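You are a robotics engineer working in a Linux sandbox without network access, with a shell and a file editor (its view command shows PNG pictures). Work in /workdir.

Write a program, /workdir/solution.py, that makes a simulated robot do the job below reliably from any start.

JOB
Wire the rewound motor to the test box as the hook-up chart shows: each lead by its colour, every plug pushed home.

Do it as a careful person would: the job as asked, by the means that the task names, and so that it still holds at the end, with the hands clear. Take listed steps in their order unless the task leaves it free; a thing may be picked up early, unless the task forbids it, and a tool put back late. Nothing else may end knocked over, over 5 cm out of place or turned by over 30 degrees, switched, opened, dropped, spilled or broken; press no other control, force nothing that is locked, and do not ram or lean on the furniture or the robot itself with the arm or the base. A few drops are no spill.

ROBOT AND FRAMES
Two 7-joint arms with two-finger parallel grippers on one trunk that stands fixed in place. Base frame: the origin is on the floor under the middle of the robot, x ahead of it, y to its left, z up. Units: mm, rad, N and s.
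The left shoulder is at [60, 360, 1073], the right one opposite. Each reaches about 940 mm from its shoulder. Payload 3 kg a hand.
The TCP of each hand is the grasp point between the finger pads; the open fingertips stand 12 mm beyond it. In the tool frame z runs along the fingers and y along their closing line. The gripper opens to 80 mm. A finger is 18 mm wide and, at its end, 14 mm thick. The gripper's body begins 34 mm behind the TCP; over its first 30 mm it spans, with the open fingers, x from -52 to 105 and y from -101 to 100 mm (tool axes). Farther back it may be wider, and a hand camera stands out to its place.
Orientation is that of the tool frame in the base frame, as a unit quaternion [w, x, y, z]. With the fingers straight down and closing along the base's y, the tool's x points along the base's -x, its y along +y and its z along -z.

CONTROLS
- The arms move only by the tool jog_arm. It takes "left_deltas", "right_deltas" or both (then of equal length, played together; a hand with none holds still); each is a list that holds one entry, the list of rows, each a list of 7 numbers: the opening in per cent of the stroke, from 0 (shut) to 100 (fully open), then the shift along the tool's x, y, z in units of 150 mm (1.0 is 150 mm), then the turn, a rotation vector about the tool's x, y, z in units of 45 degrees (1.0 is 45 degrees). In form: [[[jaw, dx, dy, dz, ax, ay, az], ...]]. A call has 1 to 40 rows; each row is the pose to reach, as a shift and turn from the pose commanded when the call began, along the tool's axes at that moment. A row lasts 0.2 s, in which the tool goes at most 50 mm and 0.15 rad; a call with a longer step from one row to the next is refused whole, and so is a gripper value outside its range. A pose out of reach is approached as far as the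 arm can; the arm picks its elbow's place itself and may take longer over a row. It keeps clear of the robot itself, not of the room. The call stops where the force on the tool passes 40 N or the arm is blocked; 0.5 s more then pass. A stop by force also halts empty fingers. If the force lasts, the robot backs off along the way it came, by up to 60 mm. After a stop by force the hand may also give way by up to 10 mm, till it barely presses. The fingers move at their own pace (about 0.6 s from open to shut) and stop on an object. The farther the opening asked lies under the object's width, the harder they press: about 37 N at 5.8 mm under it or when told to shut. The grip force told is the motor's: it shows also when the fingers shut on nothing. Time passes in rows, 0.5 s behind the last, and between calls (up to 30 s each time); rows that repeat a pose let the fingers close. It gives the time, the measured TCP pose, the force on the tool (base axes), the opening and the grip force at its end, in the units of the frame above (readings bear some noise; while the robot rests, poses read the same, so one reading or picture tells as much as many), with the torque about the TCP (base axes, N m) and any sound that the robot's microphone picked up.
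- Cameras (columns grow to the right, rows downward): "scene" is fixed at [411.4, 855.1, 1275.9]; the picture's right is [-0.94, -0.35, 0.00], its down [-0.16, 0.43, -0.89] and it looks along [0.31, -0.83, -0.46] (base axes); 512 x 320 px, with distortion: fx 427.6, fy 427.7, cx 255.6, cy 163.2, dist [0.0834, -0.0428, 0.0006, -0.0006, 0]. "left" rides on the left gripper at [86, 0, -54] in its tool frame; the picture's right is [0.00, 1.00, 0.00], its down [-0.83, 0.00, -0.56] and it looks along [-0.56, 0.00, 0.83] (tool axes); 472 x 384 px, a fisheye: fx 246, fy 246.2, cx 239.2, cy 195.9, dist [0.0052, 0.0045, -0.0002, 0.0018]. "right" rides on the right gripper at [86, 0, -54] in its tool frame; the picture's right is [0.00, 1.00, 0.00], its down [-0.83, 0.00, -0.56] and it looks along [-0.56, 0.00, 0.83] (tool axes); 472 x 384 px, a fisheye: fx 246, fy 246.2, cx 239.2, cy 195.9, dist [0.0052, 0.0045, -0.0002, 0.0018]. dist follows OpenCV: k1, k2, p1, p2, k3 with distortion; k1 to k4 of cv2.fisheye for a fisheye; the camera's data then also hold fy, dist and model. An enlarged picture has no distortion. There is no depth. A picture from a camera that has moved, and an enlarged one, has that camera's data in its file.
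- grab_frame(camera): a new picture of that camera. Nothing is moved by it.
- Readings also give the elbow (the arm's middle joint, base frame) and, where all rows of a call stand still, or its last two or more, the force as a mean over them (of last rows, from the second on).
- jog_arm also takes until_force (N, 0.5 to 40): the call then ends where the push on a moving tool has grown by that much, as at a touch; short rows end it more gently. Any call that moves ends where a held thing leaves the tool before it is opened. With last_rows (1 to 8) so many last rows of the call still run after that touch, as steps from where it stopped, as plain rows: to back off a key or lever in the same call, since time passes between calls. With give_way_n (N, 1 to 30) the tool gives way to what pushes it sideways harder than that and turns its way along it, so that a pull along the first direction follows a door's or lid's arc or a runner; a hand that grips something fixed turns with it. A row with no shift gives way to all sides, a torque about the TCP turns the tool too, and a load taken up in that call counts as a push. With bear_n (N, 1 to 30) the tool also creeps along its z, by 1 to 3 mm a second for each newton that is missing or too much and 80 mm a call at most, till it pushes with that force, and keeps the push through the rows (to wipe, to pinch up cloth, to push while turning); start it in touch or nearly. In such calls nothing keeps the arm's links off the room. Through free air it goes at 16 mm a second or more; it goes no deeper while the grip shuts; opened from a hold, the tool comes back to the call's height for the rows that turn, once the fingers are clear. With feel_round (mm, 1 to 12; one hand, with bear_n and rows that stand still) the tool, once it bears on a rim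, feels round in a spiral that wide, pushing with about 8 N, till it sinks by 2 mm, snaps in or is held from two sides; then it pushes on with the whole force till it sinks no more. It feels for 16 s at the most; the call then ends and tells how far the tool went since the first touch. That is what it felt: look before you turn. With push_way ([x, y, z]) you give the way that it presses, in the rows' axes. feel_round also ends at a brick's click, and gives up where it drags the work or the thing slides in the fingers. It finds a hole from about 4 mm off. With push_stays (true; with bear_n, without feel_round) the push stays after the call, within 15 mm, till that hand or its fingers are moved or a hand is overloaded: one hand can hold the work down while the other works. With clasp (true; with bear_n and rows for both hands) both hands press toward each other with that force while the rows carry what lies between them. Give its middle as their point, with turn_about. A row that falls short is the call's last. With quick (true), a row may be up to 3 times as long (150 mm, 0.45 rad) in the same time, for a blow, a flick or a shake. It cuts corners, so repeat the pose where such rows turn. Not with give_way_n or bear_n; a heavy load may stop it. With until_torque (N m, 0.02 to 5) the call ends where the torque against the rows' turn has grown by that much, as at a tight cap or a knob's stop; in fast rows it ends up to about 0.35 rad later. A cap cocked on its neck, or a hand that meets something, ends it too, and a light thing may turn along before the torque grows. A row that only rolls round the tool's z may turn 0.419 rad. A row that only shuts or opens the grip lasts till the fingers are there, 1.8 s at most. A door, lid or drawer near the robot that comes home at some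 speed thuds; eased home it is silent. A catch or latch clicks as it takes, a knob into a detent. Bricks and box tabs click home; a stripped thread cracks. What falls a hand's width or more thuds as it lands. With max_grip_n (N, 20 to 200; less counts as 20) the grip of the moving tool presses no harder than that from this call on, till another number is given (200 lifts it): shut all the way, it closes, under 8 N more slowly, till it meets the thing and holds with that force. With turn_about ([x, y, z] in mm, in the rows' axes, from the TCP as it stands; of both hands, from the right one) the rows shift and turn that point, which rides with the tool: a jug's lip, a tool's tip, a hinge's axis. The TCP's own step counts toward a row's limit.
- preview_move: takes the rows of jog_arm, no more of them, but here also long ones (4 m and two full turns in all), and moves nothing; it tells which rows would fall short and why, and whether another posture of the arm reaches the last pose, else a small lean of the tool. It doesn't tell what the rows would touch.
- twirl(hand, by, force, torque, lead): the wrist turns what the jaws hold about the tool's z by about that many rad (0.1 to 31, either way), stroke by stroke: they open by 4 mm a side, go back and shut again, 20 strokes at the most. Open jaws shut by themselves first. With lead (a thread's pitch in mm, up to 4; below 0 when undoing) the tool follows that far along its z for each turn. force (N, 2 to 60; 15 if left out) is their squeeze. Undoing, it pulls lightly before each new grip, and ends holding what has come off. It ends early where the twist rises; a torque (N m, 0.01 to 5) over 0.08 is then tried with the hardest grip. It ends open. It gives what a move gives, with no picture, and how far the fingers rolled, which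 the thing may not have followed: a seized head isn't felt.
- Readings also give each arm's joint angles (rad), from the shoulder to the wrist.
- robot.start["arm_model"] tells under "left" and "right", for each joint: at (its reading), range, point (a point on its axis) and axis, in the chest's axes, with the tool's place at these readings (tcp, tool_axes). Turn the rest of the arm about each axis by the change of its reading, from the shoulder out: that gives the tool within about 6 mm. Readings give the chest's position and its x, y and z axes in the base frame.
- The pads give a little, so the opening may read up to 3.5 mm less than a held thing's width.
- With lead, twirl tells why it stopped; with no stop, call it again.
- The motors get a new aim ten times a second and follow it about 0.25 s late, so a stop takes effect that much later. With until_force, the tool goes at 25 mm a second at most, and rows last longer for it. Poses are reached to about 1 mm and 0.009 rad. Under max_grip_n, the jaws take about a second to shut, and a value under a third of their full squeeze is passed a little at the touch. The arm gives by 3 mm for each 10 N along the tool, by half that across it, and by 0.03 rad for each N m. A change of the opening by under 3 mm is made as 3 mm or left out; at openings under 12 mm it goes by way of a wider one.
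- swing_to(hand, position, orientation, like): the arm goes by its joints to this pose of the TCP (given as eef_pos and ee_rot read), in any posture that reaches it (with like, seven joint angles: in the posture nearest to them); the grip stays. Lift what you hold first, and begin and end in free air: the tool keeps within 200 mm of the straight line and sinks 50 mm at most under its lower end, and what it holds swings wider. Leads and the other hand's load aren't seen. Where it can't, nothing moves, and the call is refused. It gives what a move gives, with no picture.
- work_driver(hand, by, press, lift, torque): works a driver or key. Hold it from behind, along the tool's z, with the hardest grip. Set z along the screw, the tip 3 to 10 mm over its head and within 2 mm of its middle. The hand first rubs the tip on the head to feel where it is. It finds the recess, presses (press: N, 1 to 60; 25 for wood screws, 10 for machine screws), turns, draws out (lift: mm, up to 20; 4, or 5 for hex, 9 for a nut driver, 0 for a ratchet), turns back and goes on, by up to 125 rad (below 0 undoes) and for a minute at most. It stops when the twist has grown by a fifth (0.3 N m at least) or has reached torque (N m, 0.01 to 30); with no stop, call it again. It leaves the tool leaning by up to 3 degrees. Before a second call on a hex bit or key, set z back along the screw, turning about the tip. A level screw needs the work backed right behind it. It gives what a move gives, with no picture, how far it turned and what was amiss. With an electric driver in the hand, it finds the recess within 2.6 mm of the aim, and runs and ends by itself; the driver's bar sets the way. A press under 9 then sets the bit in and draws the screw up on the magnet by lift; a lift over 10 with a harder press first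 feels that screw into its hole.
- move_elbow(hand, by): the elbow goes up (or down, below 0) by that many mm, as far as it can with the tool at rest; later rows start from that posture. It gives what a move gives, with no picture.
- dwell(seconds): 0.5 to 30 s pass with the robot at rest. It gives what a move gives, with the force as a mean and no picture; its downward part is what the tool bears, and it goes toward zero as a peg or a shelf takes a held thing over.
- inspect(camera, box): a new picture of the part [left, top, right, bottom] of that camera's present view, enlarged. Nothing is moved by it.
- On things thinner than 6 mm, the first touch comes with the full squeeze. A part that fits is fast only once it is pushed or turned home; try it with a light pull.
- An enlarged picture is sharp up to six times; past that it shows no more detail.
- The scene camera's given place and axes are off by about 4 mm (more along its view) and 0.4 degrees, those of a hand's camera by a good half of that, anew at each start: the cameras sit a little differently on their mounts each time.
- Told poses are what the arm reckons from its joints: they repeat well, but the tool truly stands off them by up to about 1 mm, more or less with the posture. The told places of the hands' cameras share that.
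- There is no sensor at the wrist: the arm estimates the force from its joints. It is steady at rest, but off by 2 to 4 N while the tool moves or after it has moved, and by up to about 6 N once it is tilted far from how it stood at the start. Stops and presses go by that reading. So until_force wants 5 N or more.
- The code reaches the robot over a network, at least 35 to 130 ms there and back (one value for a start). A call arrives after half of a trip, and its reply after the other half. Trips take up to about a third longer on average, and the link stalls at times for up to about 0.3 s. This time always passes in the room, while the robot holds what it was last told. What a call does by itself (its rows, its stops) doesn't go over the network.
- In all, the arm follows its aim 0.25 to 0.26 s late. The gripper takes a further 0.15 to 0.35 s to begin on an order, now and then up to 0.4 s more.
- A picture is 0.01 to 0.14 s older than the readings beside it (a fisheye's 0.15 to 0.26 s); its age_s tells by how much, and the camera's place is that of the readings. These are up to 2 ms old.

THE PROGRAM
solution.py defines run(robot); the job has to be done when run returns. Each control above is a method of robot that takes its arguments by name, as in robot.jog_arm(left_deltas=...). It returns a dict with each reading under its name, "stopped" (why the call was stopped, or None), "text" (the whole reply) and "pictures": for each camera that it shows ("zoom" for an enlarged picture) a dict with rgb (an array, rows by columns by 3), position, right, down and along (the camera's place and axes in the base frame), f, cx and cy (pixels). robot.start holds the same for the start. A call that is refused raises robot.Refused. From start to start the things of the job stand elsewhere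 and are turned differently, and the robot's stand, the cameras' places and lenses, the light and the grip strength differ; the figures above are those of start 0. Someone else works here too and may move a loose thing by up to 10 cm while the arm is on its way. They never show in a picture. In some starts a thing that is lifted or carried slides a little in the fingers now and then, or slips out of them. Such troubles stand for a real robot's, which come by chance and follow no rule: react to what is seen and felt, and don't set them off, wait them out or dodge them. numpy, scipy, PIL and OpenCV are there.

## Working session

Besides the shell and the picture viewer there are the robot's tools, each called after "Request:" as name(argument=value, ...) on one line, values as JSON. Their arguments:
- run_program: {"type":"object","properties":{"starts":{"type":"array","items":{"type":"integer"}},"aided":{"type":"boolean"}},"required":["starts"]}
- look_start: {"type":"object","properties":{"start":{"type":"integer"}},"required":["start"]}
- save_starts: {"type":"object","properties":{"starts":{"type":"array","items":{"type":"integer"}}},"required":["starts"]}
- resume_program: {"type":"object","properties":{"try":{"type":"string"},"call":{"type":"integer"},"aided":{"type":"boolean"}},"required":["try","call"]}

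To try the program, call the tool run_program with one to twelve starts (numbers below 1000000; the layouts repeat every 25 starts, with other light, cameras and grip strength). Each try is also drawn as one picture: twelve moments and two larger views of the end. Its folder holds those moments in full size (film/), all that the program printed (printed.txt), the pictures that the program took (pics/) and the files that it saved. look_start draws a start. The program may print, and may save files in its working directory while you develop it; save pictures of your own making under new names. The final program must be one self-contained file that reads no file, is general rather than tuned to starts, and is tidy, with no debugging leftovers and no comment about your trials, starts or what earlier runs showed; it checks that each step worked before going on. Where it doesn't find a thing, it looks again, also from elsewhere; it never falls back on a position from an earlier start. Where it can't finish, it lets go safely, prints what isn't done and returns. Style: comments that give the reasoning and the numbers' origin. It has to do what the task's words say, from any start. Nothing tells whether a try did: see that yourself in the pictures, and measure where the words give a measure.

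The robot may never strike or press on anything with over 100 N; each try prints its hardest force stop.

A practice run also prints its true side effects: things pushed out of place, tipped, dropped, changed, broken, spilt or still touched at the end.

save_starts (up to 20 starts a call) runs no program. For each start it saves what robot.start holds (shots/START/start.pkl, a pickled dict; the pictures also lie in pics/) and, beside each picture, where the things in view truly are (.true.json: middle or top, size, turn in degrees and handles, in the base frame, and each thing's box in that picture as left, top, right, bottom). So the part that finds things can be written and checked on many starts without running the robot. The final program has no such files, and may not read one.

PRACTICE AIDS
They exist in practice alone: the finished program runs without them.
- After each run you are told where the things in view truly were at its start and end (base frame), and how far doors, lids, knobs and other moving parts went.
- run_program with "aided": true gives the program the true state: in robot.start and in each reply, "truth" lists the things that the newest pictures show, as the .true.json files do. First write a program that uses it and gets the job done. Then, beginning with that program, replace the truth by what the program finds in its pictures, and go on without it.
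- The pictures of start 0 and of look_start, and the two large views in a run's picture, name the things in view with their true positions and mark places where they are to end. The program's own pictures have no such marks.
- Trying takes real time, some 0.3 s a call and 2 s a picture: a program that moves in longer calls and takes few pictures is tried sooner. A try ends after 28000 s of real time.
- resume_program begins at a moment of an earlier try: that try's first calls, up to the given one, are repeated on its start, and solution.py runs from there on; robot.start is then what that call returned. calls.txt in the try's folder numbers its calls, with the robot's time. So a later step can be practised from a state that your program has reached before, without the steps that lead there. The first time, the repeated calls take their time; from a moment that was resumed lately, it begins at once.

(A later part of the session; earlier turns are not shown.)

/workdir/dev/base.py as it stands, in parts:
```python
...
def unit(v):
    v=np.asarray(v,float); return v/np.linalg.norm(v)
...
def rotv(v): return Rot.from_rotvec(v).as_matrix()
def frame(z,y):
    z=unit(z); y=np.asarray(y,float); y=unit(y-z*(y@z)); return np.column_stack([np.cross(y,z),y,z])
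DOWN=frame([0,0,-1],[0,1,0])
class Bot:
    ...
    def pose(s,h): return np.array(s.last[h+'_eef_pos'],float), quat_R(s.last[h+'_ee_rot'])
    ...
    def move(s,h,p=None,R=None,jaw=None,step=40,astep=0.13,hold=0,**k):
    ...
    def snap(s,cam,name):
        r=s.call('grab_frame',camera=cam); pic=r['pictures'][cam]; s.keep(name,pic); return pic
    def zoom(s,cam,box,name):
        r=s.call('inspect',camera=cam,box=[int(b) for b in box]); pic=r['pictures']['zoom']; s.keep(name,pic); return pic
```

View /workdir/dev/m1.png

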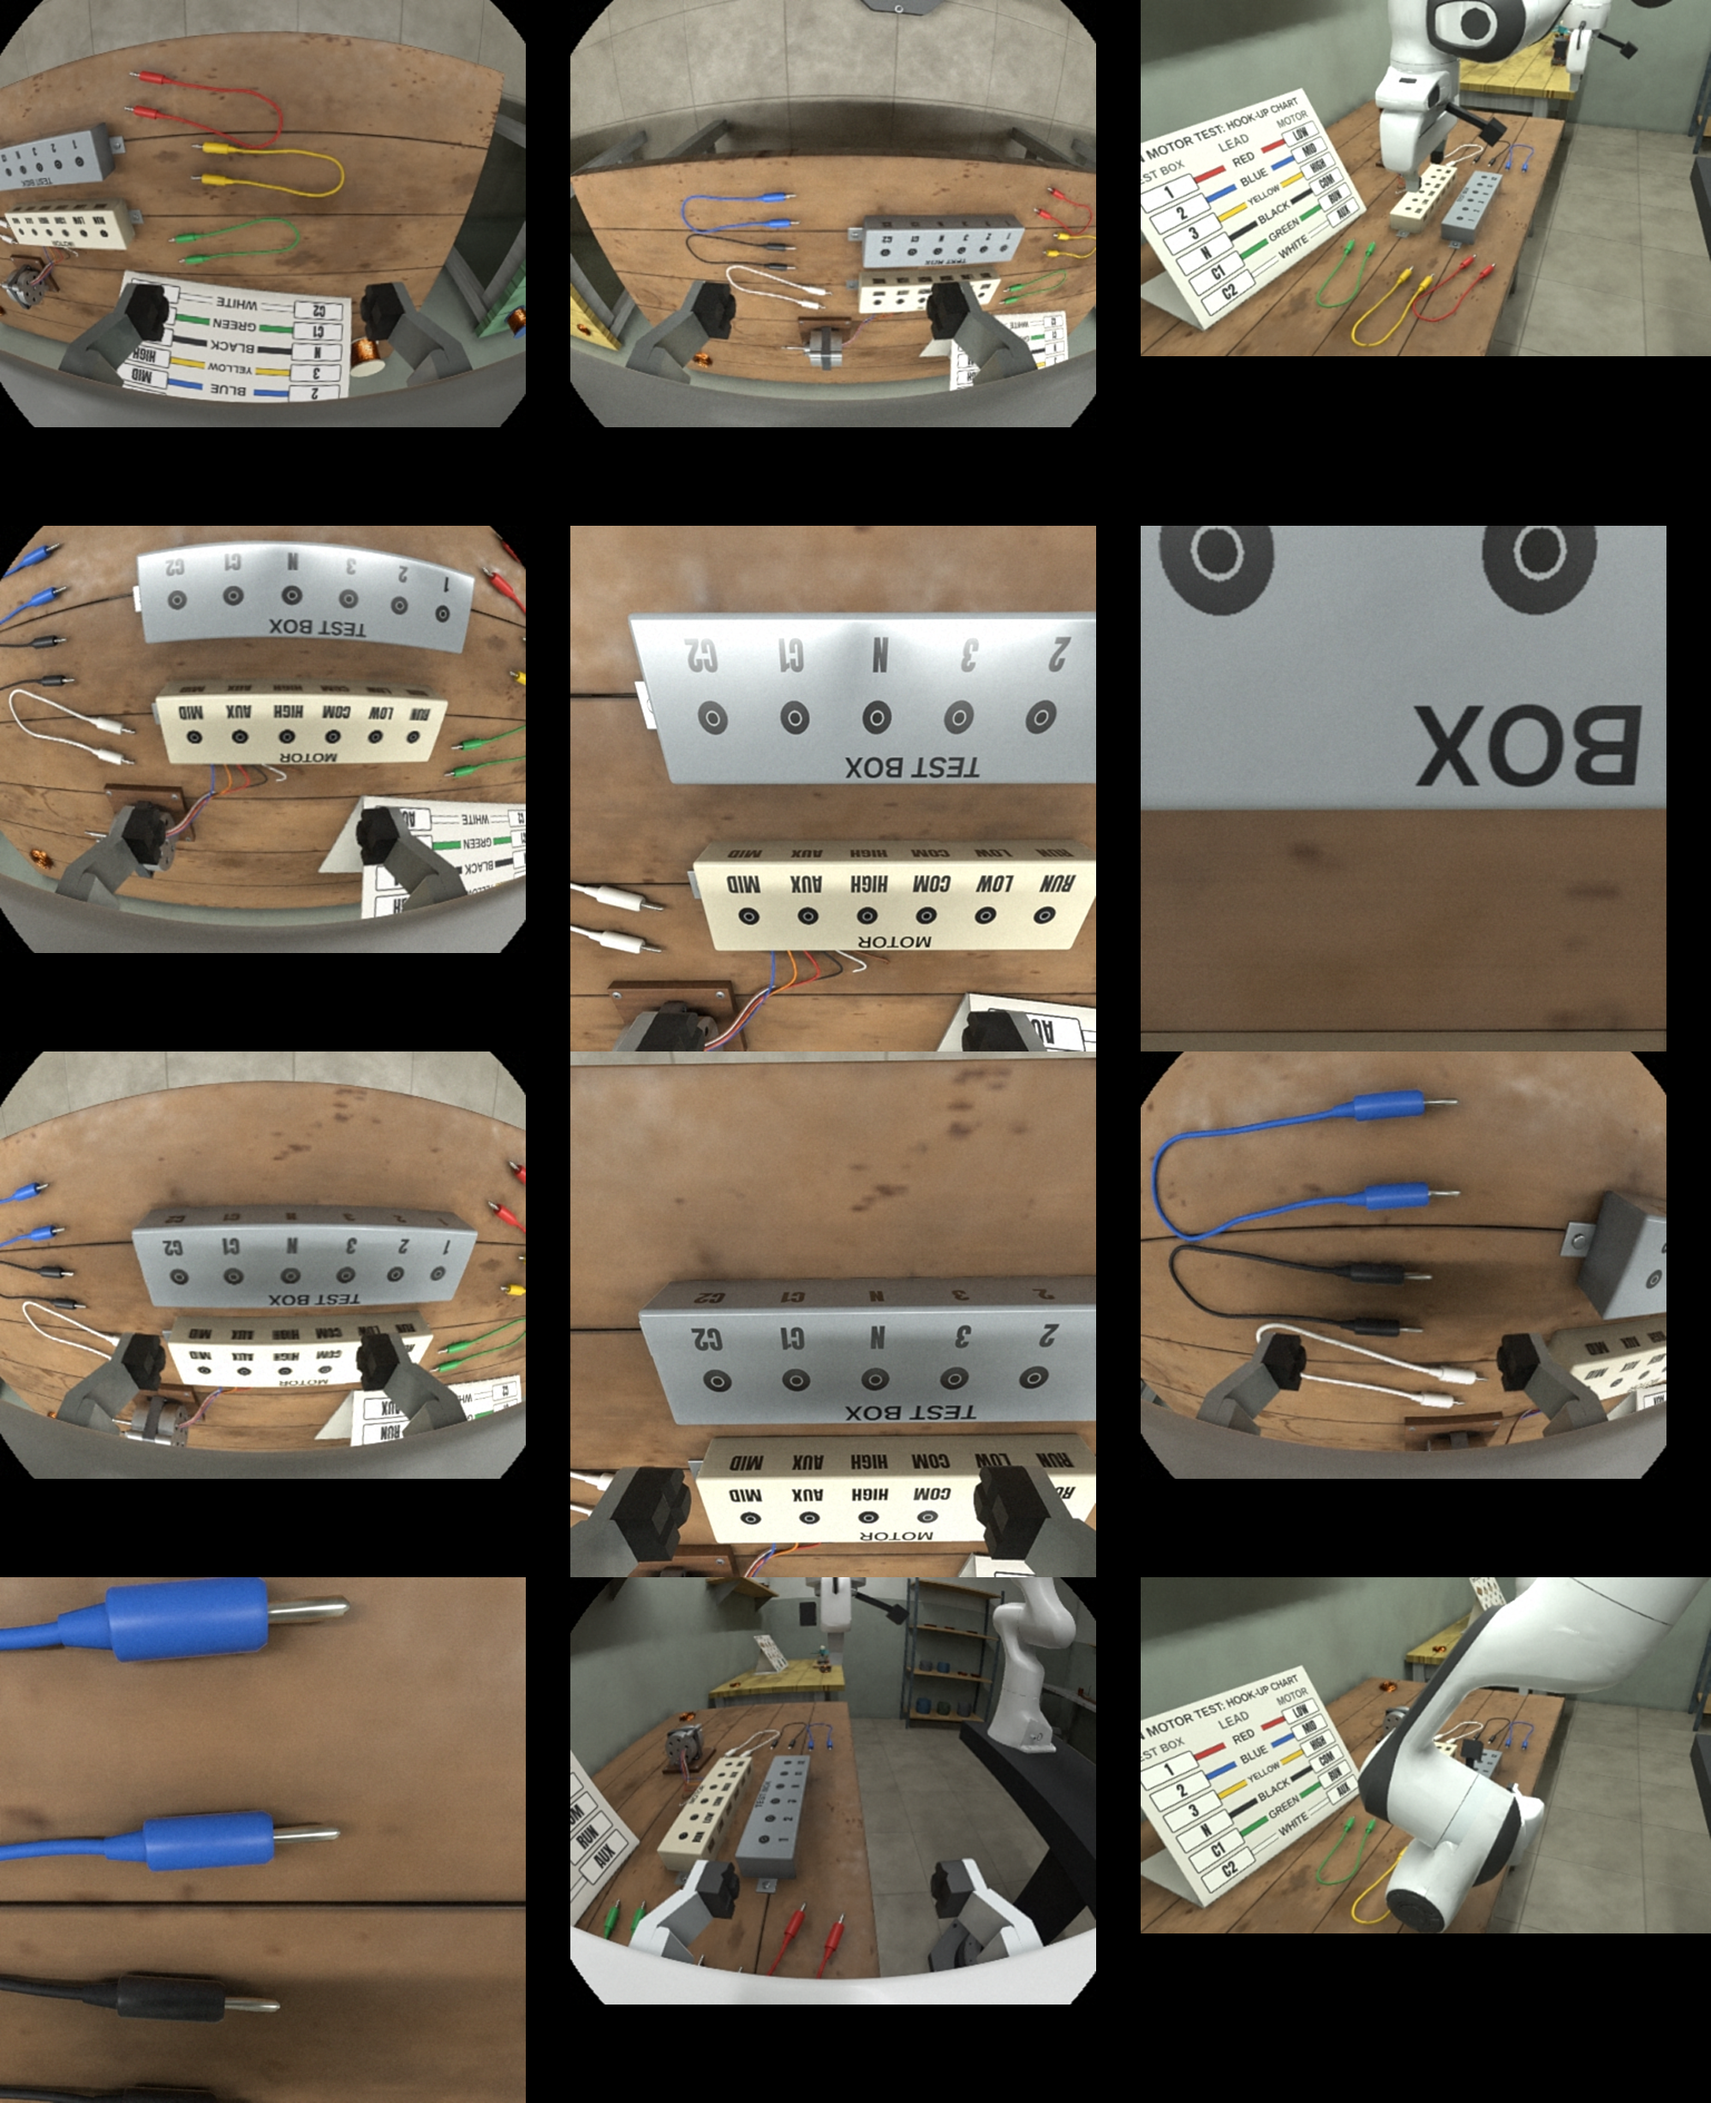

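View /workdir/runs/003_start0/film.png

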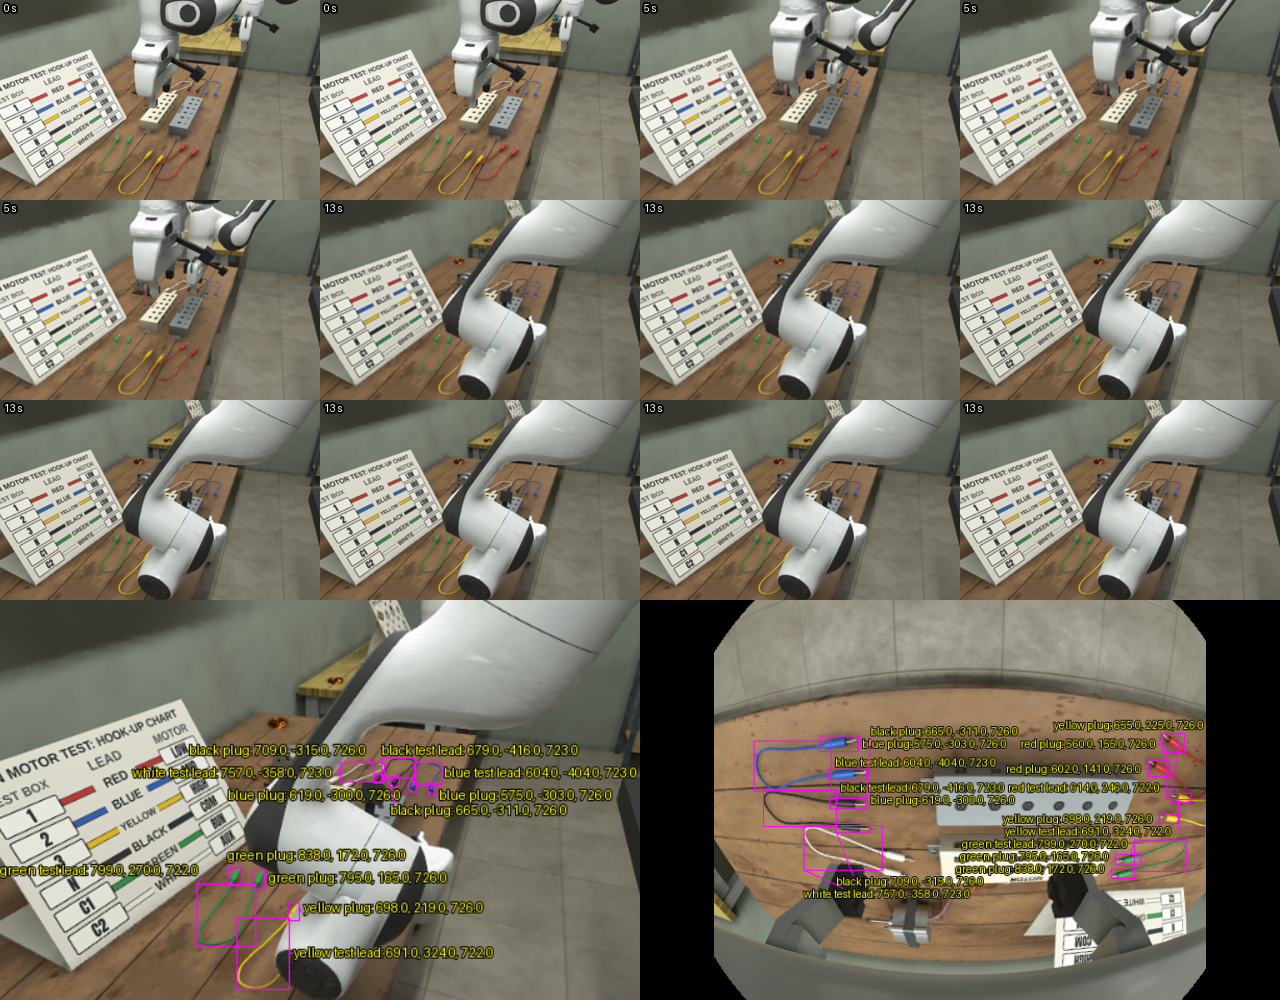

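```bash
cd /workdir; cat > dev/cam.py <<'E'
import numpy as np, cv2, pickle
np.set_printoptions(precision=2, suppress=True, linewidth=200)
def axes(pic):
    A=np.array([pic['right'],pic['down'],pic['along']],float)
    u,_,vt=np.linalg.svd(A); return u@vt
def project(pic,P):
    c=(np.asarray(P,float)-pic['position'])@axes(pic).T
    x,y,z=c[...,0],c[...,1],c[...,2]
    m=pic.get('model'); f=pic['f']; fy=pic.get('fy',f)
    if m=='fisheye':
        r=np.hypot(x,y)+1e-9; t=np.arctan2(r,z); k=pic['dist']; t2=t*t
        s=t*(1+t2*(k[0]+t2*(k[1]+t2*(k[2]+t2*k[3]))))/r
        a,b=x*s,y*s
    else:
        a,b=x/z,y/z
        if m=='radial':
            k1,k2,p1,p2,k3=pic['dist']; r2=a*a+b*b; s=1+r2*(k1+r2*(k2+r2*k3))
            a,b=a*s+2*p1*a*b+p2*(r2+2*a*a), b*s+p1*(r2+2*b*b)+2*p2*a*b
    return np.stack([f*a+pic['cx'],fy*b+pic['cy']],-1)
def ray(pic,uv):
    uv=np.asarray(uv,float); f=pic['f']; fy=pic.get('fy',f)
    a,b=(uv[...,0]-pic['cx'])/f,(uv[...,1]-pic['cy'])/fy
    if pic.get('model')=='fisheye':
        rd=np.hypot(a,b)+1e-12; t=rd.copy(); k=pic['dist']
        for _ in range(6):
            t2=t*t; t=rd/(1+t2*(k[0]+t2*(k[1]+t2*(k[2]+t2*k[3]))))
        d=np.stack([np.sin(t)*a/rd,np.sin(t)*b/rd,np.cos(t)],-1)
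    else:
        d=np.stack([a,b,np.ones_like(a)],-1); d/=np.linalg.norm(d,axis=-1,keepdims=True)
    return d@axes(pic)
def ortho(pic,z,x0,x1,y0,y1,s=1.0):
    "top view: rows run to -x, columns to -y"
    X,Y=np.meshgrid(np.arange(x1,x0,-s),np.arange(y1,y0,-s),indexing='ij')
    uv=project(pic,np.stack([X,Y,np.full_like(X,z)],-1)).astype(np.float32)
    return cv2.remap(pic['rgb'],uv[...,0],uv[...,1],cv2.INTER_CUBIC)
def load(p): return pickle.load(open(p,'rb'))['pic']
def tri(rs):
    A=np.zeros((3,3)); b=np.zeros(3)
    for o,d in rs:
        M=np.eye(3)-np.outer(d,d); A+=M; b+=M@o
    p=np.linalg.solve(A,b)
    return p,[np.linalg.norm(np.cross(p-o,d)) for o,d in rs]
def save(p,rgb): cv2.imwrite(p,rgb[...,::-1])
E
cat > dev/t1.py <<'E'
from cam import *
d='../runs/003_start0/'
a1,a2=load(d+'a1z.pkl'),load(d+'a2z.pkl')
k=1998/1736/1.3
def px(x,y,c,r): return np.array([x*k-c*512,y*k-r*472])
def refine(pic,uv):
    g=pic['rgb'].mean(2); u,v=np.round(uv).astype(int)
    w=g[v-19:v+20,u-19:u+20]; m=(w<(w.min()+np.median(w[0]))/2+10).astype(np.uint8)
    cs,_=cv2.findContours(m,cv2.RETR_EXTERNAL,cv2.CHAIN_APPROX_NONE); c=max(cs,key=cv2.contourArea)
    e=cv2.fitEllipse(c); return np.array(e[0])+[u-19,v-19], e[1]
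A=[(723,728),(806,727),(889,727),(972,728),(1056,728),(760,929),(820,929),(880,929),(940,929)]
B=[(728,1400),(807,1400),(888,1399),(968,1399),(1049,1398),(761,1540),(821,1540),(881,1540),(941,1539)]
for a,b in zip(A,B):
    ua,ea=refine(a1,px(*a,1,1)); ub,eb=refine(a2,px(*b,1,2))
    p,e=tri([(a1['position'],ray(a1,ua)),(a2['position'],ray(a2,ub))])
    print(p,np.array(e),np.array(ea)*((p-a1['position'])@a1['along'])/a1['f'])
z=load(d+'a3z.pkl')
im=ortho(z,726,560,680,-350,-260,0.15)
im2=ortho(load(d+'a1.pkl'),760,560,820,-260,80,0.325)
save('m1.png',np.hstack([im[:800],im2[:800]]))
E
cd dev; python3 t1.py
```

```text
[ 645.4  -152.7   760.01] [0.2 0.2] [13.2  16.77]
[ 645.18 -112.42  759.95] [0.32 0.32] [13.59 16.13]
[644.95 -72.17 759.98] [0.46 0.46] [13.47 16.07]
[644.87 -31.87 759.82] [0.52 0.52] [13.17 16.68]
[644.69   8.56 759.54] [0.55 0.55] [12.6  17.77]
[ 760.49 -152.19  760.4 ] [0.25 0.25] [10.55 13.74]
[ 760.57 -112.01  760.15] [0.38 0.38] [10.81 13.53]
[760.5  -71.8  759.98] [0.42 0.42] [10.85 13.43]
[760.66 -31.49 759.61] [0.39 0.39] [10.52 13.53]
```

View /workdir/dev/m1.png

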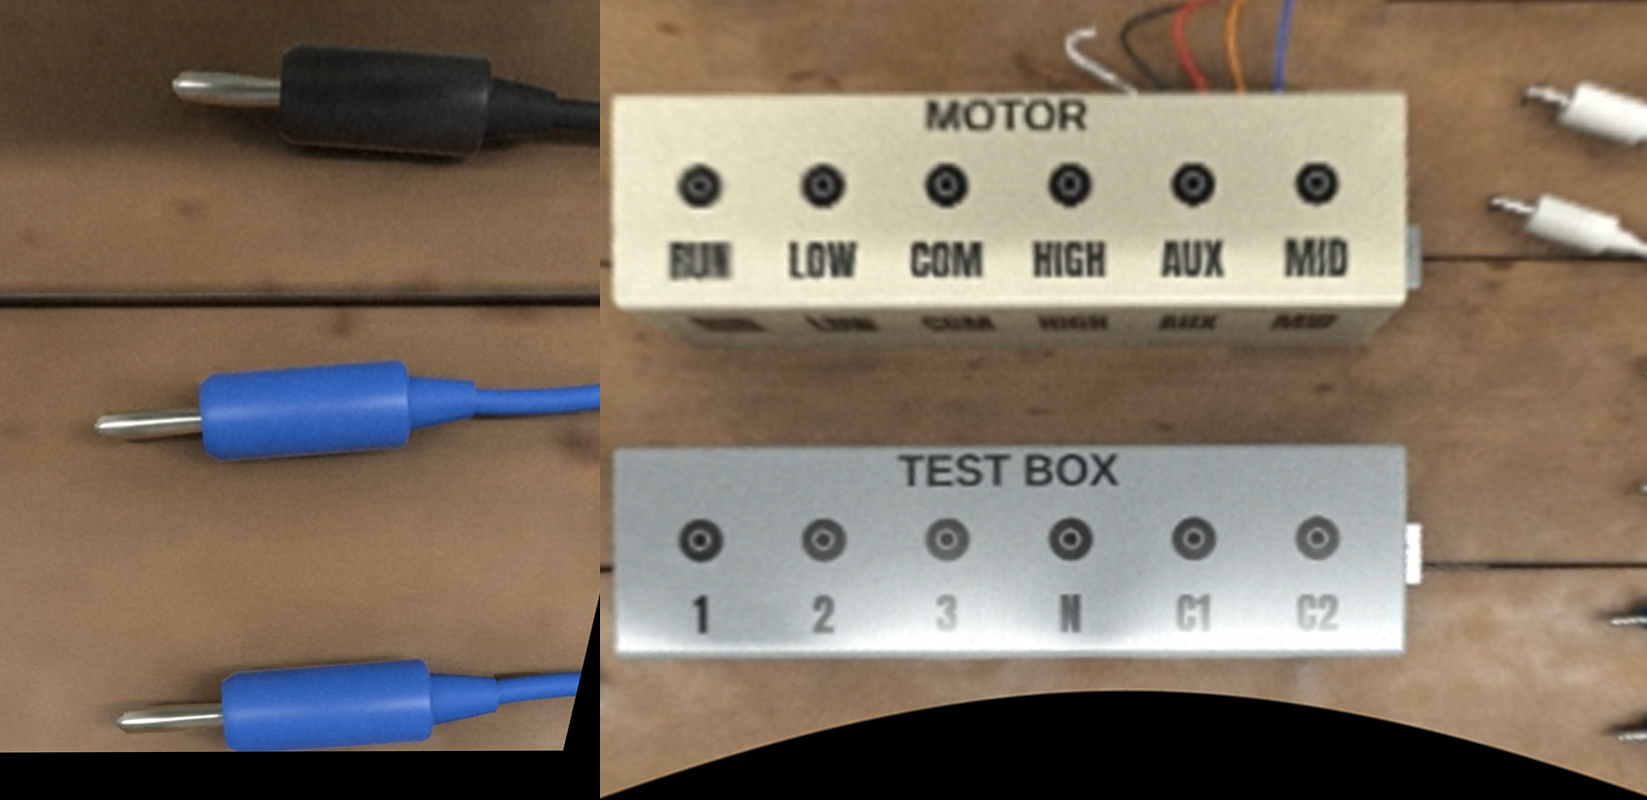

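```bash
cd /workdir/dev; cat > t2.py <<'E'
from cam import *
import json
ims=[]
for s in range(12):
    st=pickle.load(open(f'../shots/{s}/start.pkl','rb'))
    th=json.load(open(f'../shots/{s}/pics/000_left.true.json'))['things']
    print(s,st['left_eef_pos'],st['right_eef_pos'],st['left_ee_rot'],st['chest position'],st['pictures']['scene']['position'],[(t['name'][:3],[int(v) for v in t['centre']]) for t in th if 'plug' in t['name']][::2])
    z=[t for t in th if 'plug' in t['name']][0]['centre'][2]-6
    ims.append(ortho(st['pictures']['right'],z+40,480,980,-350,250,1.5))
save('m1.png',np.vstack([np.hstack(ims[i*4:i*4+4]) for i in range(3)]))
E
python3 t2.py
```

```text
0 [629.5, 289.4, 985.3] [472.9, -222.4, 994.4] [0.0, 0.0, 1.0, 0.0] [0.2, 0.0, 1073.0] [ 411.4  855.1 1275.9] [('red', [560, 155, 726]), ('blu', [575, -303, 726]), ('yel', [655, 225, 726]), ('bla', [665, -311, 726]), ('gre', [795, 165, 726])]
1 [567.6, 130.0, 991.5] [572.9, -265.2, 997.0] [0.0, 0.0, 1.0, 0.0] [-0.0, 0.0, 1072.9] [ 182.9 -852.5 1226.6] [('red', [612, 34, 726]), ('blu', [631, -381, 726]), ('yel', [713, 76, 726]), ('bla', [737, -361, 726]), ('gre', [813, 96, 726])]
2 [503.4, 273.5, 1014.5] [497.1, -146.6, 1032.2] [0.0, 0.001, 1.0, 0.0] [-0.1, 0.1, 1073.0] [ 291.6  791.7 1113.1] [('red', [562, 285, 726]), ('blu', [547, -168, 726]), ('yel', [651, 260, 726]), ('bla', [671, -251, 726]), ('gre', [857, 120, 726])]
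3 [514.4, 277.7, 1005.5] [627.7, -196.3, 976.9] [0.0, -0.001, 1.0, 0.0] [0.2, 0.1, 1073.1] [ 596.6  892.1 1084.1] [('red', [575, 248, 726]), ('blu', [591, -212, 726]), ('yel', [682, 239, 726]), ('bla', [679, -204, 726]), ('gre', [770, 247, 726])]
4 [587.8, 329.0, 1021.0] [506.6, -172.4, 1020.9] [0.0, -0.001, 1.0, 0.0] [-0.1, -0.0, 1073.1] [ 692.9  946.9 1069.8] [('red', [608, 272, 726]), ('blu', [611, -185, 726]), ('yel', [719, 244, 726]), ('bla', [703, -238, 726]), ('gre', [812, 221, 726])]
5 [607.0, 231.3, 980.7] [471.7, -202.7, 990.2] [0.0, 0.0, 1.0, 0.0] [0.0, -0.1, 1073.1] [ 317.4  679.4 1150.9] [('red', [563, 93, 726]), ('blu', [576, -358, 726]), ('yel', [678, 134, 726]), ('bla', [669, -331, 726]), ('gre', [825, 88, 726])]
6 [552.0, 269.4, 1033.3] [654.3, -242.8, 1013.5] [0.0, -0.001, 1.0, 0.0] [-0.1, -0.0, 1073.0] [ 457.5  913.8 1131. ] [('red', [557, 252, 726]), ('blu', [584, -211, 726]), ('yel', [682, 222, 726]), ('bla', [679, -217, 726]), ('gre', [796, 198, 726])]
7 [619.9, 297.1, 991.8] [572.3, -159.0, 1051.7] [0.0, -0.003, 1.0, -0.002] [-0.2, 0.0, 1073.0] [ 120.5 -751.3 1214.5] [('red', [570, 260, 726]), ('blu', [545, -213, 726]), ('yel', [676, 197, 726]), ('bla', [650, -246, 726]), ('gre', [848, 149, 726])]
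8 [590.8, 255.2, 1046.1] [532.4, -310.8, 1041.4] [0.001, 0.0, 1.0, 0.0] [0.1, -0.1, 1073.0] [ 275.6  634.9 1242.6] [('red', [607, 79, 726]), ('blu', [634, -315, 726]), ('yel', [709, 153, 726]), ('bla', [728, -338, 726]), ('gre', [854, 137, 726])]
9 [518.6, 241.0, 1008.3] [612.4, -294.6, 1053.3] [0.0, 0.0, 1.0, 0.0] [0.1, -0.1, 1072.9] [ 474.7 -909.1 1147. ] [('red', [622, 106, 726]), ('blu', [617, -314, 726]), ('yel', [732, 145, 726]), ('bla', [735, -299, 726]), ('gre', [828, 107, 726])]
10 [597.8, 118.2, 1017.3] [490.4, -352.3, 1056.9] [0.0, 0.0, 1.0, 0.0] [0.0, 0.1, 1072.8] [ 280.4 -914.4 1157.3] [('red', [572, 35, 726]), ('blu', [562, -361, 726]), ('yel', [674, 51, 726]), ('bla', [651, -382, 726]), ('gre', [750, 137, 726])]
11 [502.6, 169.9, 1021.4] [510.0, -304.1, 1046.2] [0.0, 0.0, 1.0, 0.0] [0.1, -0.2, 1072.9] [ 472.5   14.9 1806.6] [('red', [616, 132, 726]), ('blu', [616, -362, 726]), ('yel', [709, 106, 726]), ('bla', [719, -320, 726]), ('gre', [741, 174, 726])]
```

View /workdir/dev/m1.png

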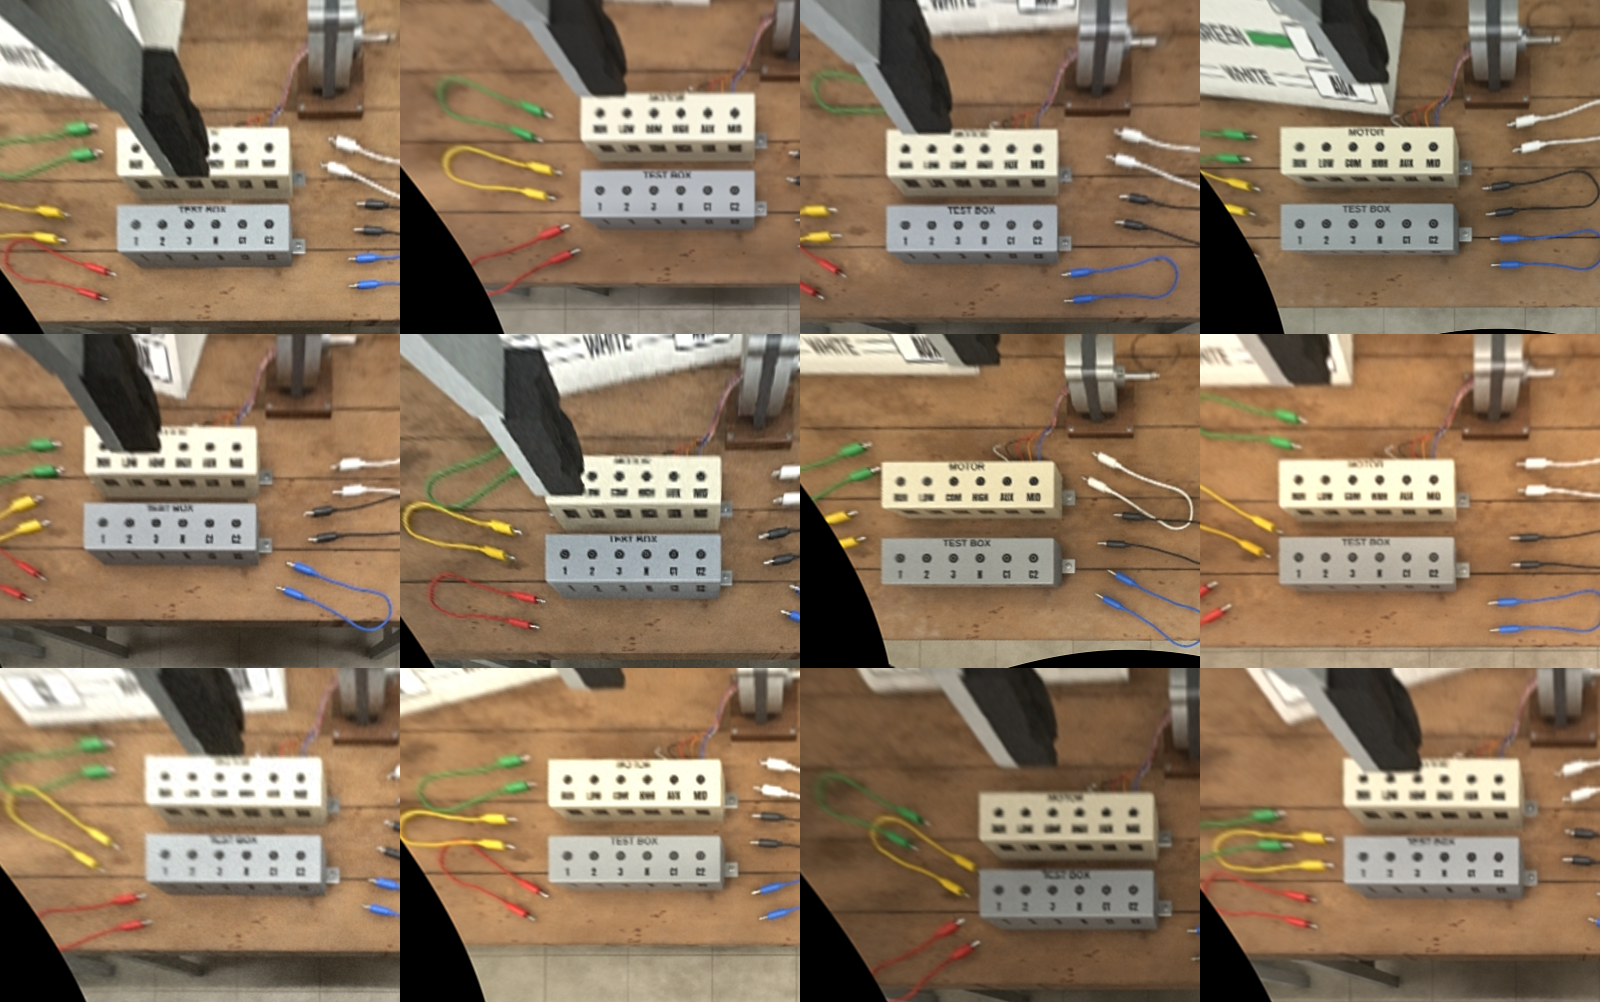

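```bash
cd /workdir; cat dev/base.py > solution.py; cat >> solution.py <<'E'
def run(robot):
    b=Bot(robot)
    b.move('right',[560,-100,870],DOWN,jaw=15)
    b.move('left',[560,200,870],frame([0,-1,0],[-1,0,0]))
    b.snap('left','h1')
    b.zoom('left',[120,0,360,240],'h1z')
    b.move('right',[560,-100,870],rotv([0,0,np.pi/2])@DOWN,jaw=15)
    b.snap('left','h2')
    b.zoom('left',[120,0,360,240],'h2z')
    b.move('right',[560,-100,870],DOWN,jaw=15)
    # how near may the hands come?
    b.move('right',[560,-60,950],frame([0,1,-0.3],[1,0,0]),jaw=15)
    b.move('left',[560,60,950],frame([0,-1,-0.3],[-1,0,0]),jaw=40)
    rows=[[40,0,0,0,0,0,0]]
    p,R=b.pose('left')
    for d in range(60,131,10):
        v=R.T@np.array([0,-d,0])/150
        print(d,robot.preview_move(left_deltas=[[[40]+list(map(float,v))+[0,0,0]]])['text'])
    b.snap('left','h3')
    # pick up a blue plug
    b.move('left',[560,300,950],frame([0,-1,-0.3],[-1,0,0]),jaw=40)
    pd=unit([-0.04,1,0]); t=np.radians(30)
    z=np.array([0,0,-1.])*np.cos(t)+pd*np.sin(t); x=pd*np.cos(t)+np.array([0,0,1.])*np.sin(t)
    R=np.column_stack([x,np.cross(z,x),z])
    g=np.array([617.5,-304,733])
    b.move('right',g+[0,0,150],R,jaw=35)
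    b.move('right',g+[0,0,30],R)
    b.move('right',g,R,step=10,until_force=8)
    b.move('right',jaw=0,hold=5)
    b.snap('right','g1')
    b.move('right',g+[0,0,60],R)
    b.snap('right','g2')
    b.move('left',[450,-60,900],frame([0.5,-1,-0.5],[-1,0,0]),jaw=100)
    b.snap('left','g3')
    b.move('right',g+[0,0,160],R)
    b.snap('left','g4')
    b.move('right',g+[0,0,300],R)
    b.snap('left','g5')
E
```

```text
(no output)
```

Request:
run_program(starts=[0])

```text
start 0: the program ran to its end; ended at 34 s after 33 calls; force stops 0; side effects: test blue lead b is still touched; picture: runs/004_start0/film.png
truly, at the start (base frame, mm): red test lead middle [614.0, 246.0, 722.0]; red plug middle [560.0, 155.0, 726.0], turned -13.0 degrees; red plug middle [602.0, 141.0, 726.0], turned 148.0 degrees; blue test lead middle [604.0, -404.0, 723.0]; blue plug middle [575.0, -303.0, 726.0], turned 173.0 degrees; blue plug middle [619.0, -300.0, 726.0], turned 116.0 degrees; yellow test lead middle [691.0, 324.0, 722.0]; yellow plug middle [655.0, 225.0, 726.0], turned -5.0 degrees; yellow plug middle [698.0, 219.0, 726.0], turned 164.0 degrees; black test lead middle [679.0, -416.0, 723.0]; black plug middle [665.0, -311.0, 726.0], turned 165.0 degrees; black plug middle [709.0, -315.0, 726.0], turned 5.0 degrees; green test lead middle [799.0, 270.0, 722.0]; green plug middle [795.0, 165.0, 726.0], turned 15.0 degrees; green plug middle [838.0, 172.0, 726.0], turned -176.0 degrees; white test lead middle [757.0, -358.0, 723.0]
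truly, at the end (base frame, mm): red test lead middle [614.0, 246.0, 722.0]; red plug middle [560.0, 155.0, 726.0], turned -13.0 degrees; red plug middle [602.0, 141.0, 726.0], turned 148.0 degrees; blue test lead middle [620.0, -361.0, 894.0]; blue plug middle [572.0, -302.0, 741.0], turned 53.0 degrees; blue plug middle [617.0, -300.0, 1023.0], turned 9.0 degrees; yellow test lead middle [691.0, 324.0, 722.0]; yellow plug middle [655.0, 225.0, 726.0], turned -5.0 degrees; yellow plug middle [698.0, 219.0, 726.0], turned 164.0 degrees; black test lead middle [679.0, -416.0, 723.0]; black plug middle [665.0, -311.0, 726.0], turned 165.0 degrees; black plug middle [709.0, -315.0, 726.0], turned 5.0 degrees; green test lead middle [799.0, 270.0, 722.0]; green plug middle [795.0, 165.0, 726.0], turned 15.0 degrees; green plug middle [838.0, 172.0, 726.0], turned -176.0 degrees; white test lead middle [757.0, -358.0, 723.0]
move right [560.2 -99.9 869.7] err [ 0.2  0.1 -0.3] 0.005 F [0.1, -0.1, 0.5] w 11.8 0.1 None
move left [560.1 200.1 869.7] err [ 0.1  0.1 -0.3] 0.008 F [2.0, -0.1, 5.9] w 79.9 0.0 None
move right [559.7 -99.9 870.9] err [-0.3  0.1  0.9] 0.007 F [-0.3, -0.2, -0.1] w 11.8 0.1 None
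move right [560.7 -99.9 870. ] err [0.7 0.1 0. ] 0.007 F [0.3, -0.5, -0.8] w 11.8 0.0 None
move right [560.1 -61.1 950.2] err [ 0.1 -1.1  0.2] 0.003 F [2.1, -1.9, -0.2] w 11.8 0.0 None
move left [559.8  59.6 950.6] err [-0.2 -0.4  0.6] 0.008 F [0.7, 0.4, 3.9] w 32.3 0.1 None
60 every row is in reach
70 every row is in reach
80 every row is in reach
90 every row is in reach
100 every row is in reach
110 every row is in reach
120 every row is in reach
130 every row is in reach
move left [561.1 300.9 949.1] err [ 1.1  0.9 -0.9] 0.005 F [1.8, -1.0, 4.2] w 32.3 0.1 None
move right [ 617.1 -304.4  882.3] err [-0.4 -0.4 -0.7] 0.009 F [1.4, -1.0, -0.3] w 27.9 0.0 None
move right [ 617.6 -303.3  763.5] err [0.1 0.7 0.5] 0.003 F [1.6, -1.4, -0.1] w 27.9 0.1 None
move right [ 617.7 -303.8  735.9] err [0.2 0.2 2.9] 0.002 F [1.5, -1.7, -1.3] w 27.9 0.1 stopped in row 4 (right hand): the force on the tool changed by as much as was asked; the commanded pose now lies on the row's line, as far along as the tool got
move right [ 617.8 -303.8  736. ] err [0.1 0.  0.1] 0.0 F [1.5, -1.5, -1.3] w 11.1 37.2 None
move right [ 617.2 -304.   791.9] err [-0.3  0.  -1.1] 0.002 F [0.5, -1.2, -1.0] w 11.1 36.7 None
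move left [449.8 -60.  900.2] err [-0.2  0.   0.2] 0.005 F [1.8, -0.5, 2.7] w 79.9 0.0 None
move right [ 617.2 -304.7  892.9] err [-0.3 -0.7 -0.1] 0.007 F [1.2, -1.1, -1.3] w 11.1 36.9 None
move right [ 617.5 -304.  1033.1] err [0.  0.  0.1] 0.008 F [1.6, -0.9, -0.8] w 11.1 37.1 None
```

```bash
cd /workdir/dev; cat >> cam.py <<'E'
from scipy.spatial.transform import Rotation as Rot
def quat_R(q): return Rot.from_quat([q[1],q[2],q[3],q[0]]).as_matrix()
def full(p): 
    d=pickle.load(open(p,'rb')); return d['pic'],d['state']
def plane(pic,o,ex,ey,xr,yr,s,grid=20):
    U,V=np.meshgrid(np.arange(xr[0],xr[1],s),np.arange(yr[0],yr[1],s))
    uv=project(pic,o+U[...,None]*ex+V[...,None]*ey).astype(np.float32)
    im=cv2.remap(pic['rgb'],uv[...,0],uv[...,1],cv2.INTER_CUBIC)
    if grid:
        for u in range(int(np.ceil(xr[0]/grid))*grid,int(xr[1]),grid):
            for v in range(int(np.ceil(yr[0]/grid))*grid,int(yr[1]),grid):
                cv2.circle(im,(int(round((u-xr[0])/s)),int(round((v-yr[0])/s))),3 if u==0 and v==0 else 1,(255,0,0),-1)
    return im
def sheet(ims,cols,path,scale=1):
    ims=[cv2.resize(i,None,fx=scale,fy=scale,interpolation=cv2.INTER_AREA) for i in ims]
    h=max(i.shape[0] for i in ims); w=max(i.shape[1] for i in ims); rows=(len(ims)+cols-1)//cols
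    out=np.zeros((rows*h,cols*w,3),np.uint8)
    for k,i in enumerate(ims): out[k//cols*h:k//cols*h+i.shape[0],k%cols*w:k%cols*w+i.shape[1]]=i
    save(path,out)
E
cat > t3.py <<'E'
from cam import *
d='../runs/004_start0/'
ims=[]
for n,ax in(('h1z',0),('h2z',1)):
    pic,st=full(d+n+'.pkl'); R=quat_R(st['right_ee_rot']); p=np.array(st['right_eef_pos'])
    print(pic['position'])
    ims.append(plane(pic,p,R[:,ax],R[:,2],(-120,120),(-170,25),0.5))
ims+=[load(d+n+'.pkl')['rgb'] for n in('g2','g3','g4','g5')]
sheet(ims,3,'m1.png')
E
python3 t3.py
```

```text
[560.  254.9 955. ]
[560.1 254.7 955.1]
```

View /workdir/dev/m1.png

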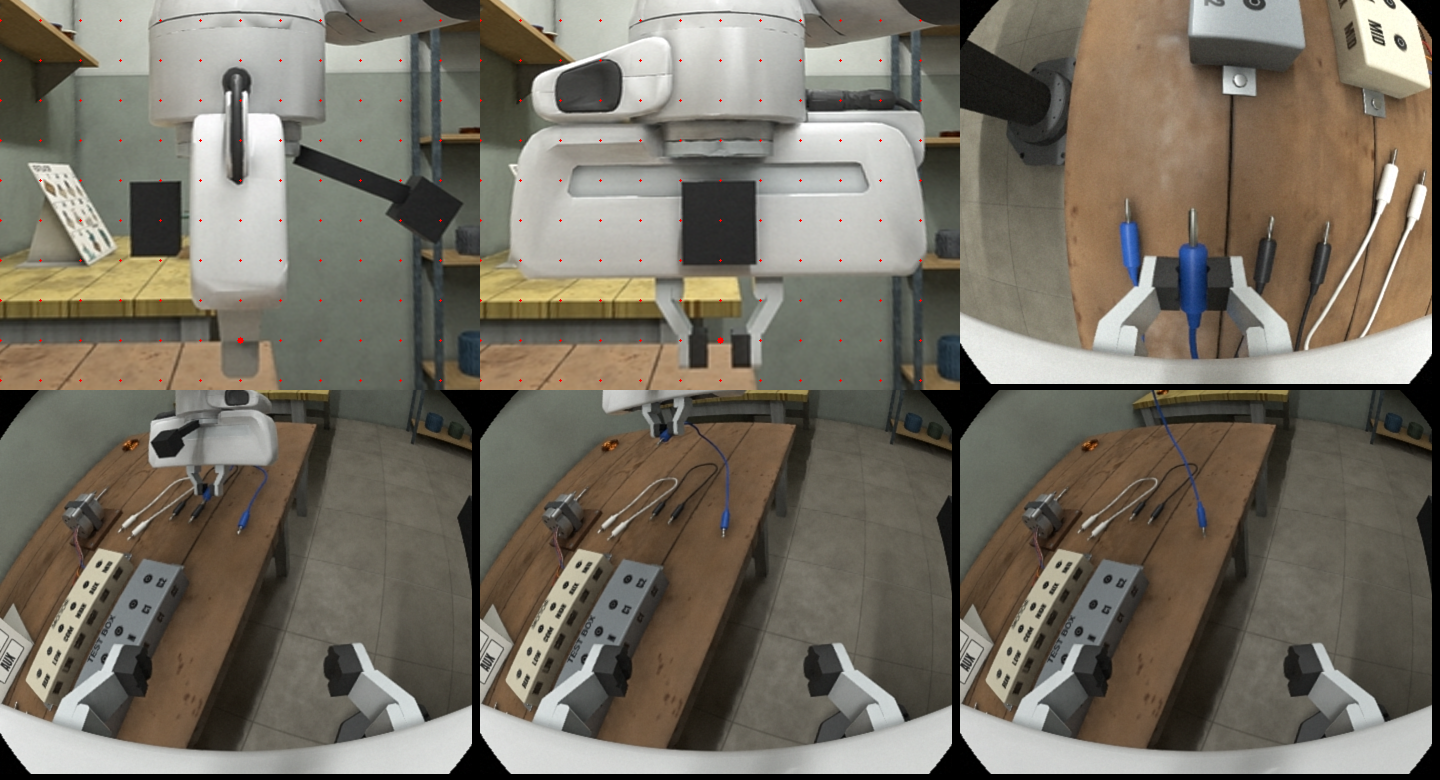

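```bash
cd /workdir/dev; cat > t4.py <<'E'
from cam import *
import json
ims=[]
for s in range(12):
    st=pickle.load(open(f'../shots/{s}/start.pkl','rb'))
    th=json.load(open(f'../shots/{s}/pics/000_left.true.json'))['things']
    print(s,' '.join(t['name'][:3]+str([int(v) for v in t['centre'][:2]]).replace(' ','') for t in th if 'plug' in t['name']), th[-1]['corners'])
    ims.append(ortho(st['pictures']['left'],720,450,1150,-200,600,2))
save('m1.png',np.vstack([np.hstack(ims[i*4:i*4+4]) for i in range(3)]))
E
python3 t4.py | sed 's/\.0//g'
```

```text
0 red[560,155] red[602,141] blu[575,-303] blu[619,-300] yel[655,225] yel[698,219] bla[665,-311] bla[709,-315] gre[795,165] gre[838,172] [[716, -403, 722], [761, -415, 722], [802, -292, 726], [760, -278, 726]]
1 red[612,34] red[653,51] blu[631,-381] blu[675,-376] yel[713,76] yel[756,66] bla[737,-361] bla[780,-366] gre[813,96] gre[854,81] [[776, -561, 722], [818, -569, 722], [859, -445, 726], [817, -431, 726]]
2 red[562,285] red[599,247] blu[547,-168] blu[591,-162] yel[651,260] yel[695,268] bla[671,-251] bla[714,-259] gre[857,120] gre[900,113] [[739, -395, 722], [782, -399, 722], [814, -273, 726], [771, -263, 726]]
3 red[575,248] red[616,231] blu[591,-212] blu[635,-211] yel[682,239] yel[725,232] bla[679,-204] bla[722,-197] gre[770,247] gre[809,238] [[793, -273, 726], [823, -406, 722], [863, -391, 722], [836, -264, 726]]
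4 red[608,272] red[646,247] blu[611,-185] blu[652,-201] yel[719,244] yel[759,255] bla[703,-238] bla[746,-232] gre[812,221] gre[855,226] [[783, -306, 726], [796, -442, 722], [838, -432, 722], [827, -302, 726]]
5 red[563,93] red[606,83] blu[576,-358] blu[617,-373] yel[678,134] yel[720,122] bla[669,-331] bla[712,-322] gre[825,88] gre[864,107] [[771, -372, 726], [783, -508, 722], [825, -499, 722], [815, -369, 726]]
6 red[557,252] red[600,245] blu[584,-211] blu[623,-232] yel[682,222] yel[725,237] bla[679,-217] bla[725,-243] gre[796,198] gre[838,213] [[709, -333, 722], [750, -344, 722], [807, -227, 726], [767, -210, 726]]
7 red[570,260] red[608,283] blu[545,-213] blu[589,-210] yel[676,197] yel[715,177] bla[650,-246] bla[694,-245] gre[848,149] gre[891,139] [[771, -282, 726], [773, -418, 722], [816, -412, 722], [815, -282, 726]]
8 red[607,79] red[650,89] blu[634,-315] blu[677,-326] yel[709,153] yel[746,130] bla[728,-338] bla[769,-352] gre[854,137] gre[898,142] [[829, -395, 726], [876, -523, 722], [915, -502, 722], [870, -380, 726]]
9 red[622,106] red[660,85] blu[617,-314] blu[659,-302] yel[732,145] yel[775,141] bla[735,-299] bla[778,-302] gre[828,107] gre[871,118] [[793, -465, 722], [836, -467, 722], [860, -339, 726], [817, -331, 726]]
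10 red[572,35] red[609,58] blu[562,-361] blu[605,-356] yel[674,51] yel[712,29] bla[651,-382] bla[694,-390] gre[750,137] gre[790,118] [[728, -419, 726], [730, -555, 722], [772, -549, 722], [772, -419, 726]]
11 red[616,132] red[658,131] blu[616,-362] blu[658,-374] yel[709,106] yel[753,105] bla[719,-320] bla[763,-325] gre[741,174] gre[790,184] [[832, -344, 726], [873, -474, 722], [912, -456, 722], [874, -331, 726]]
```

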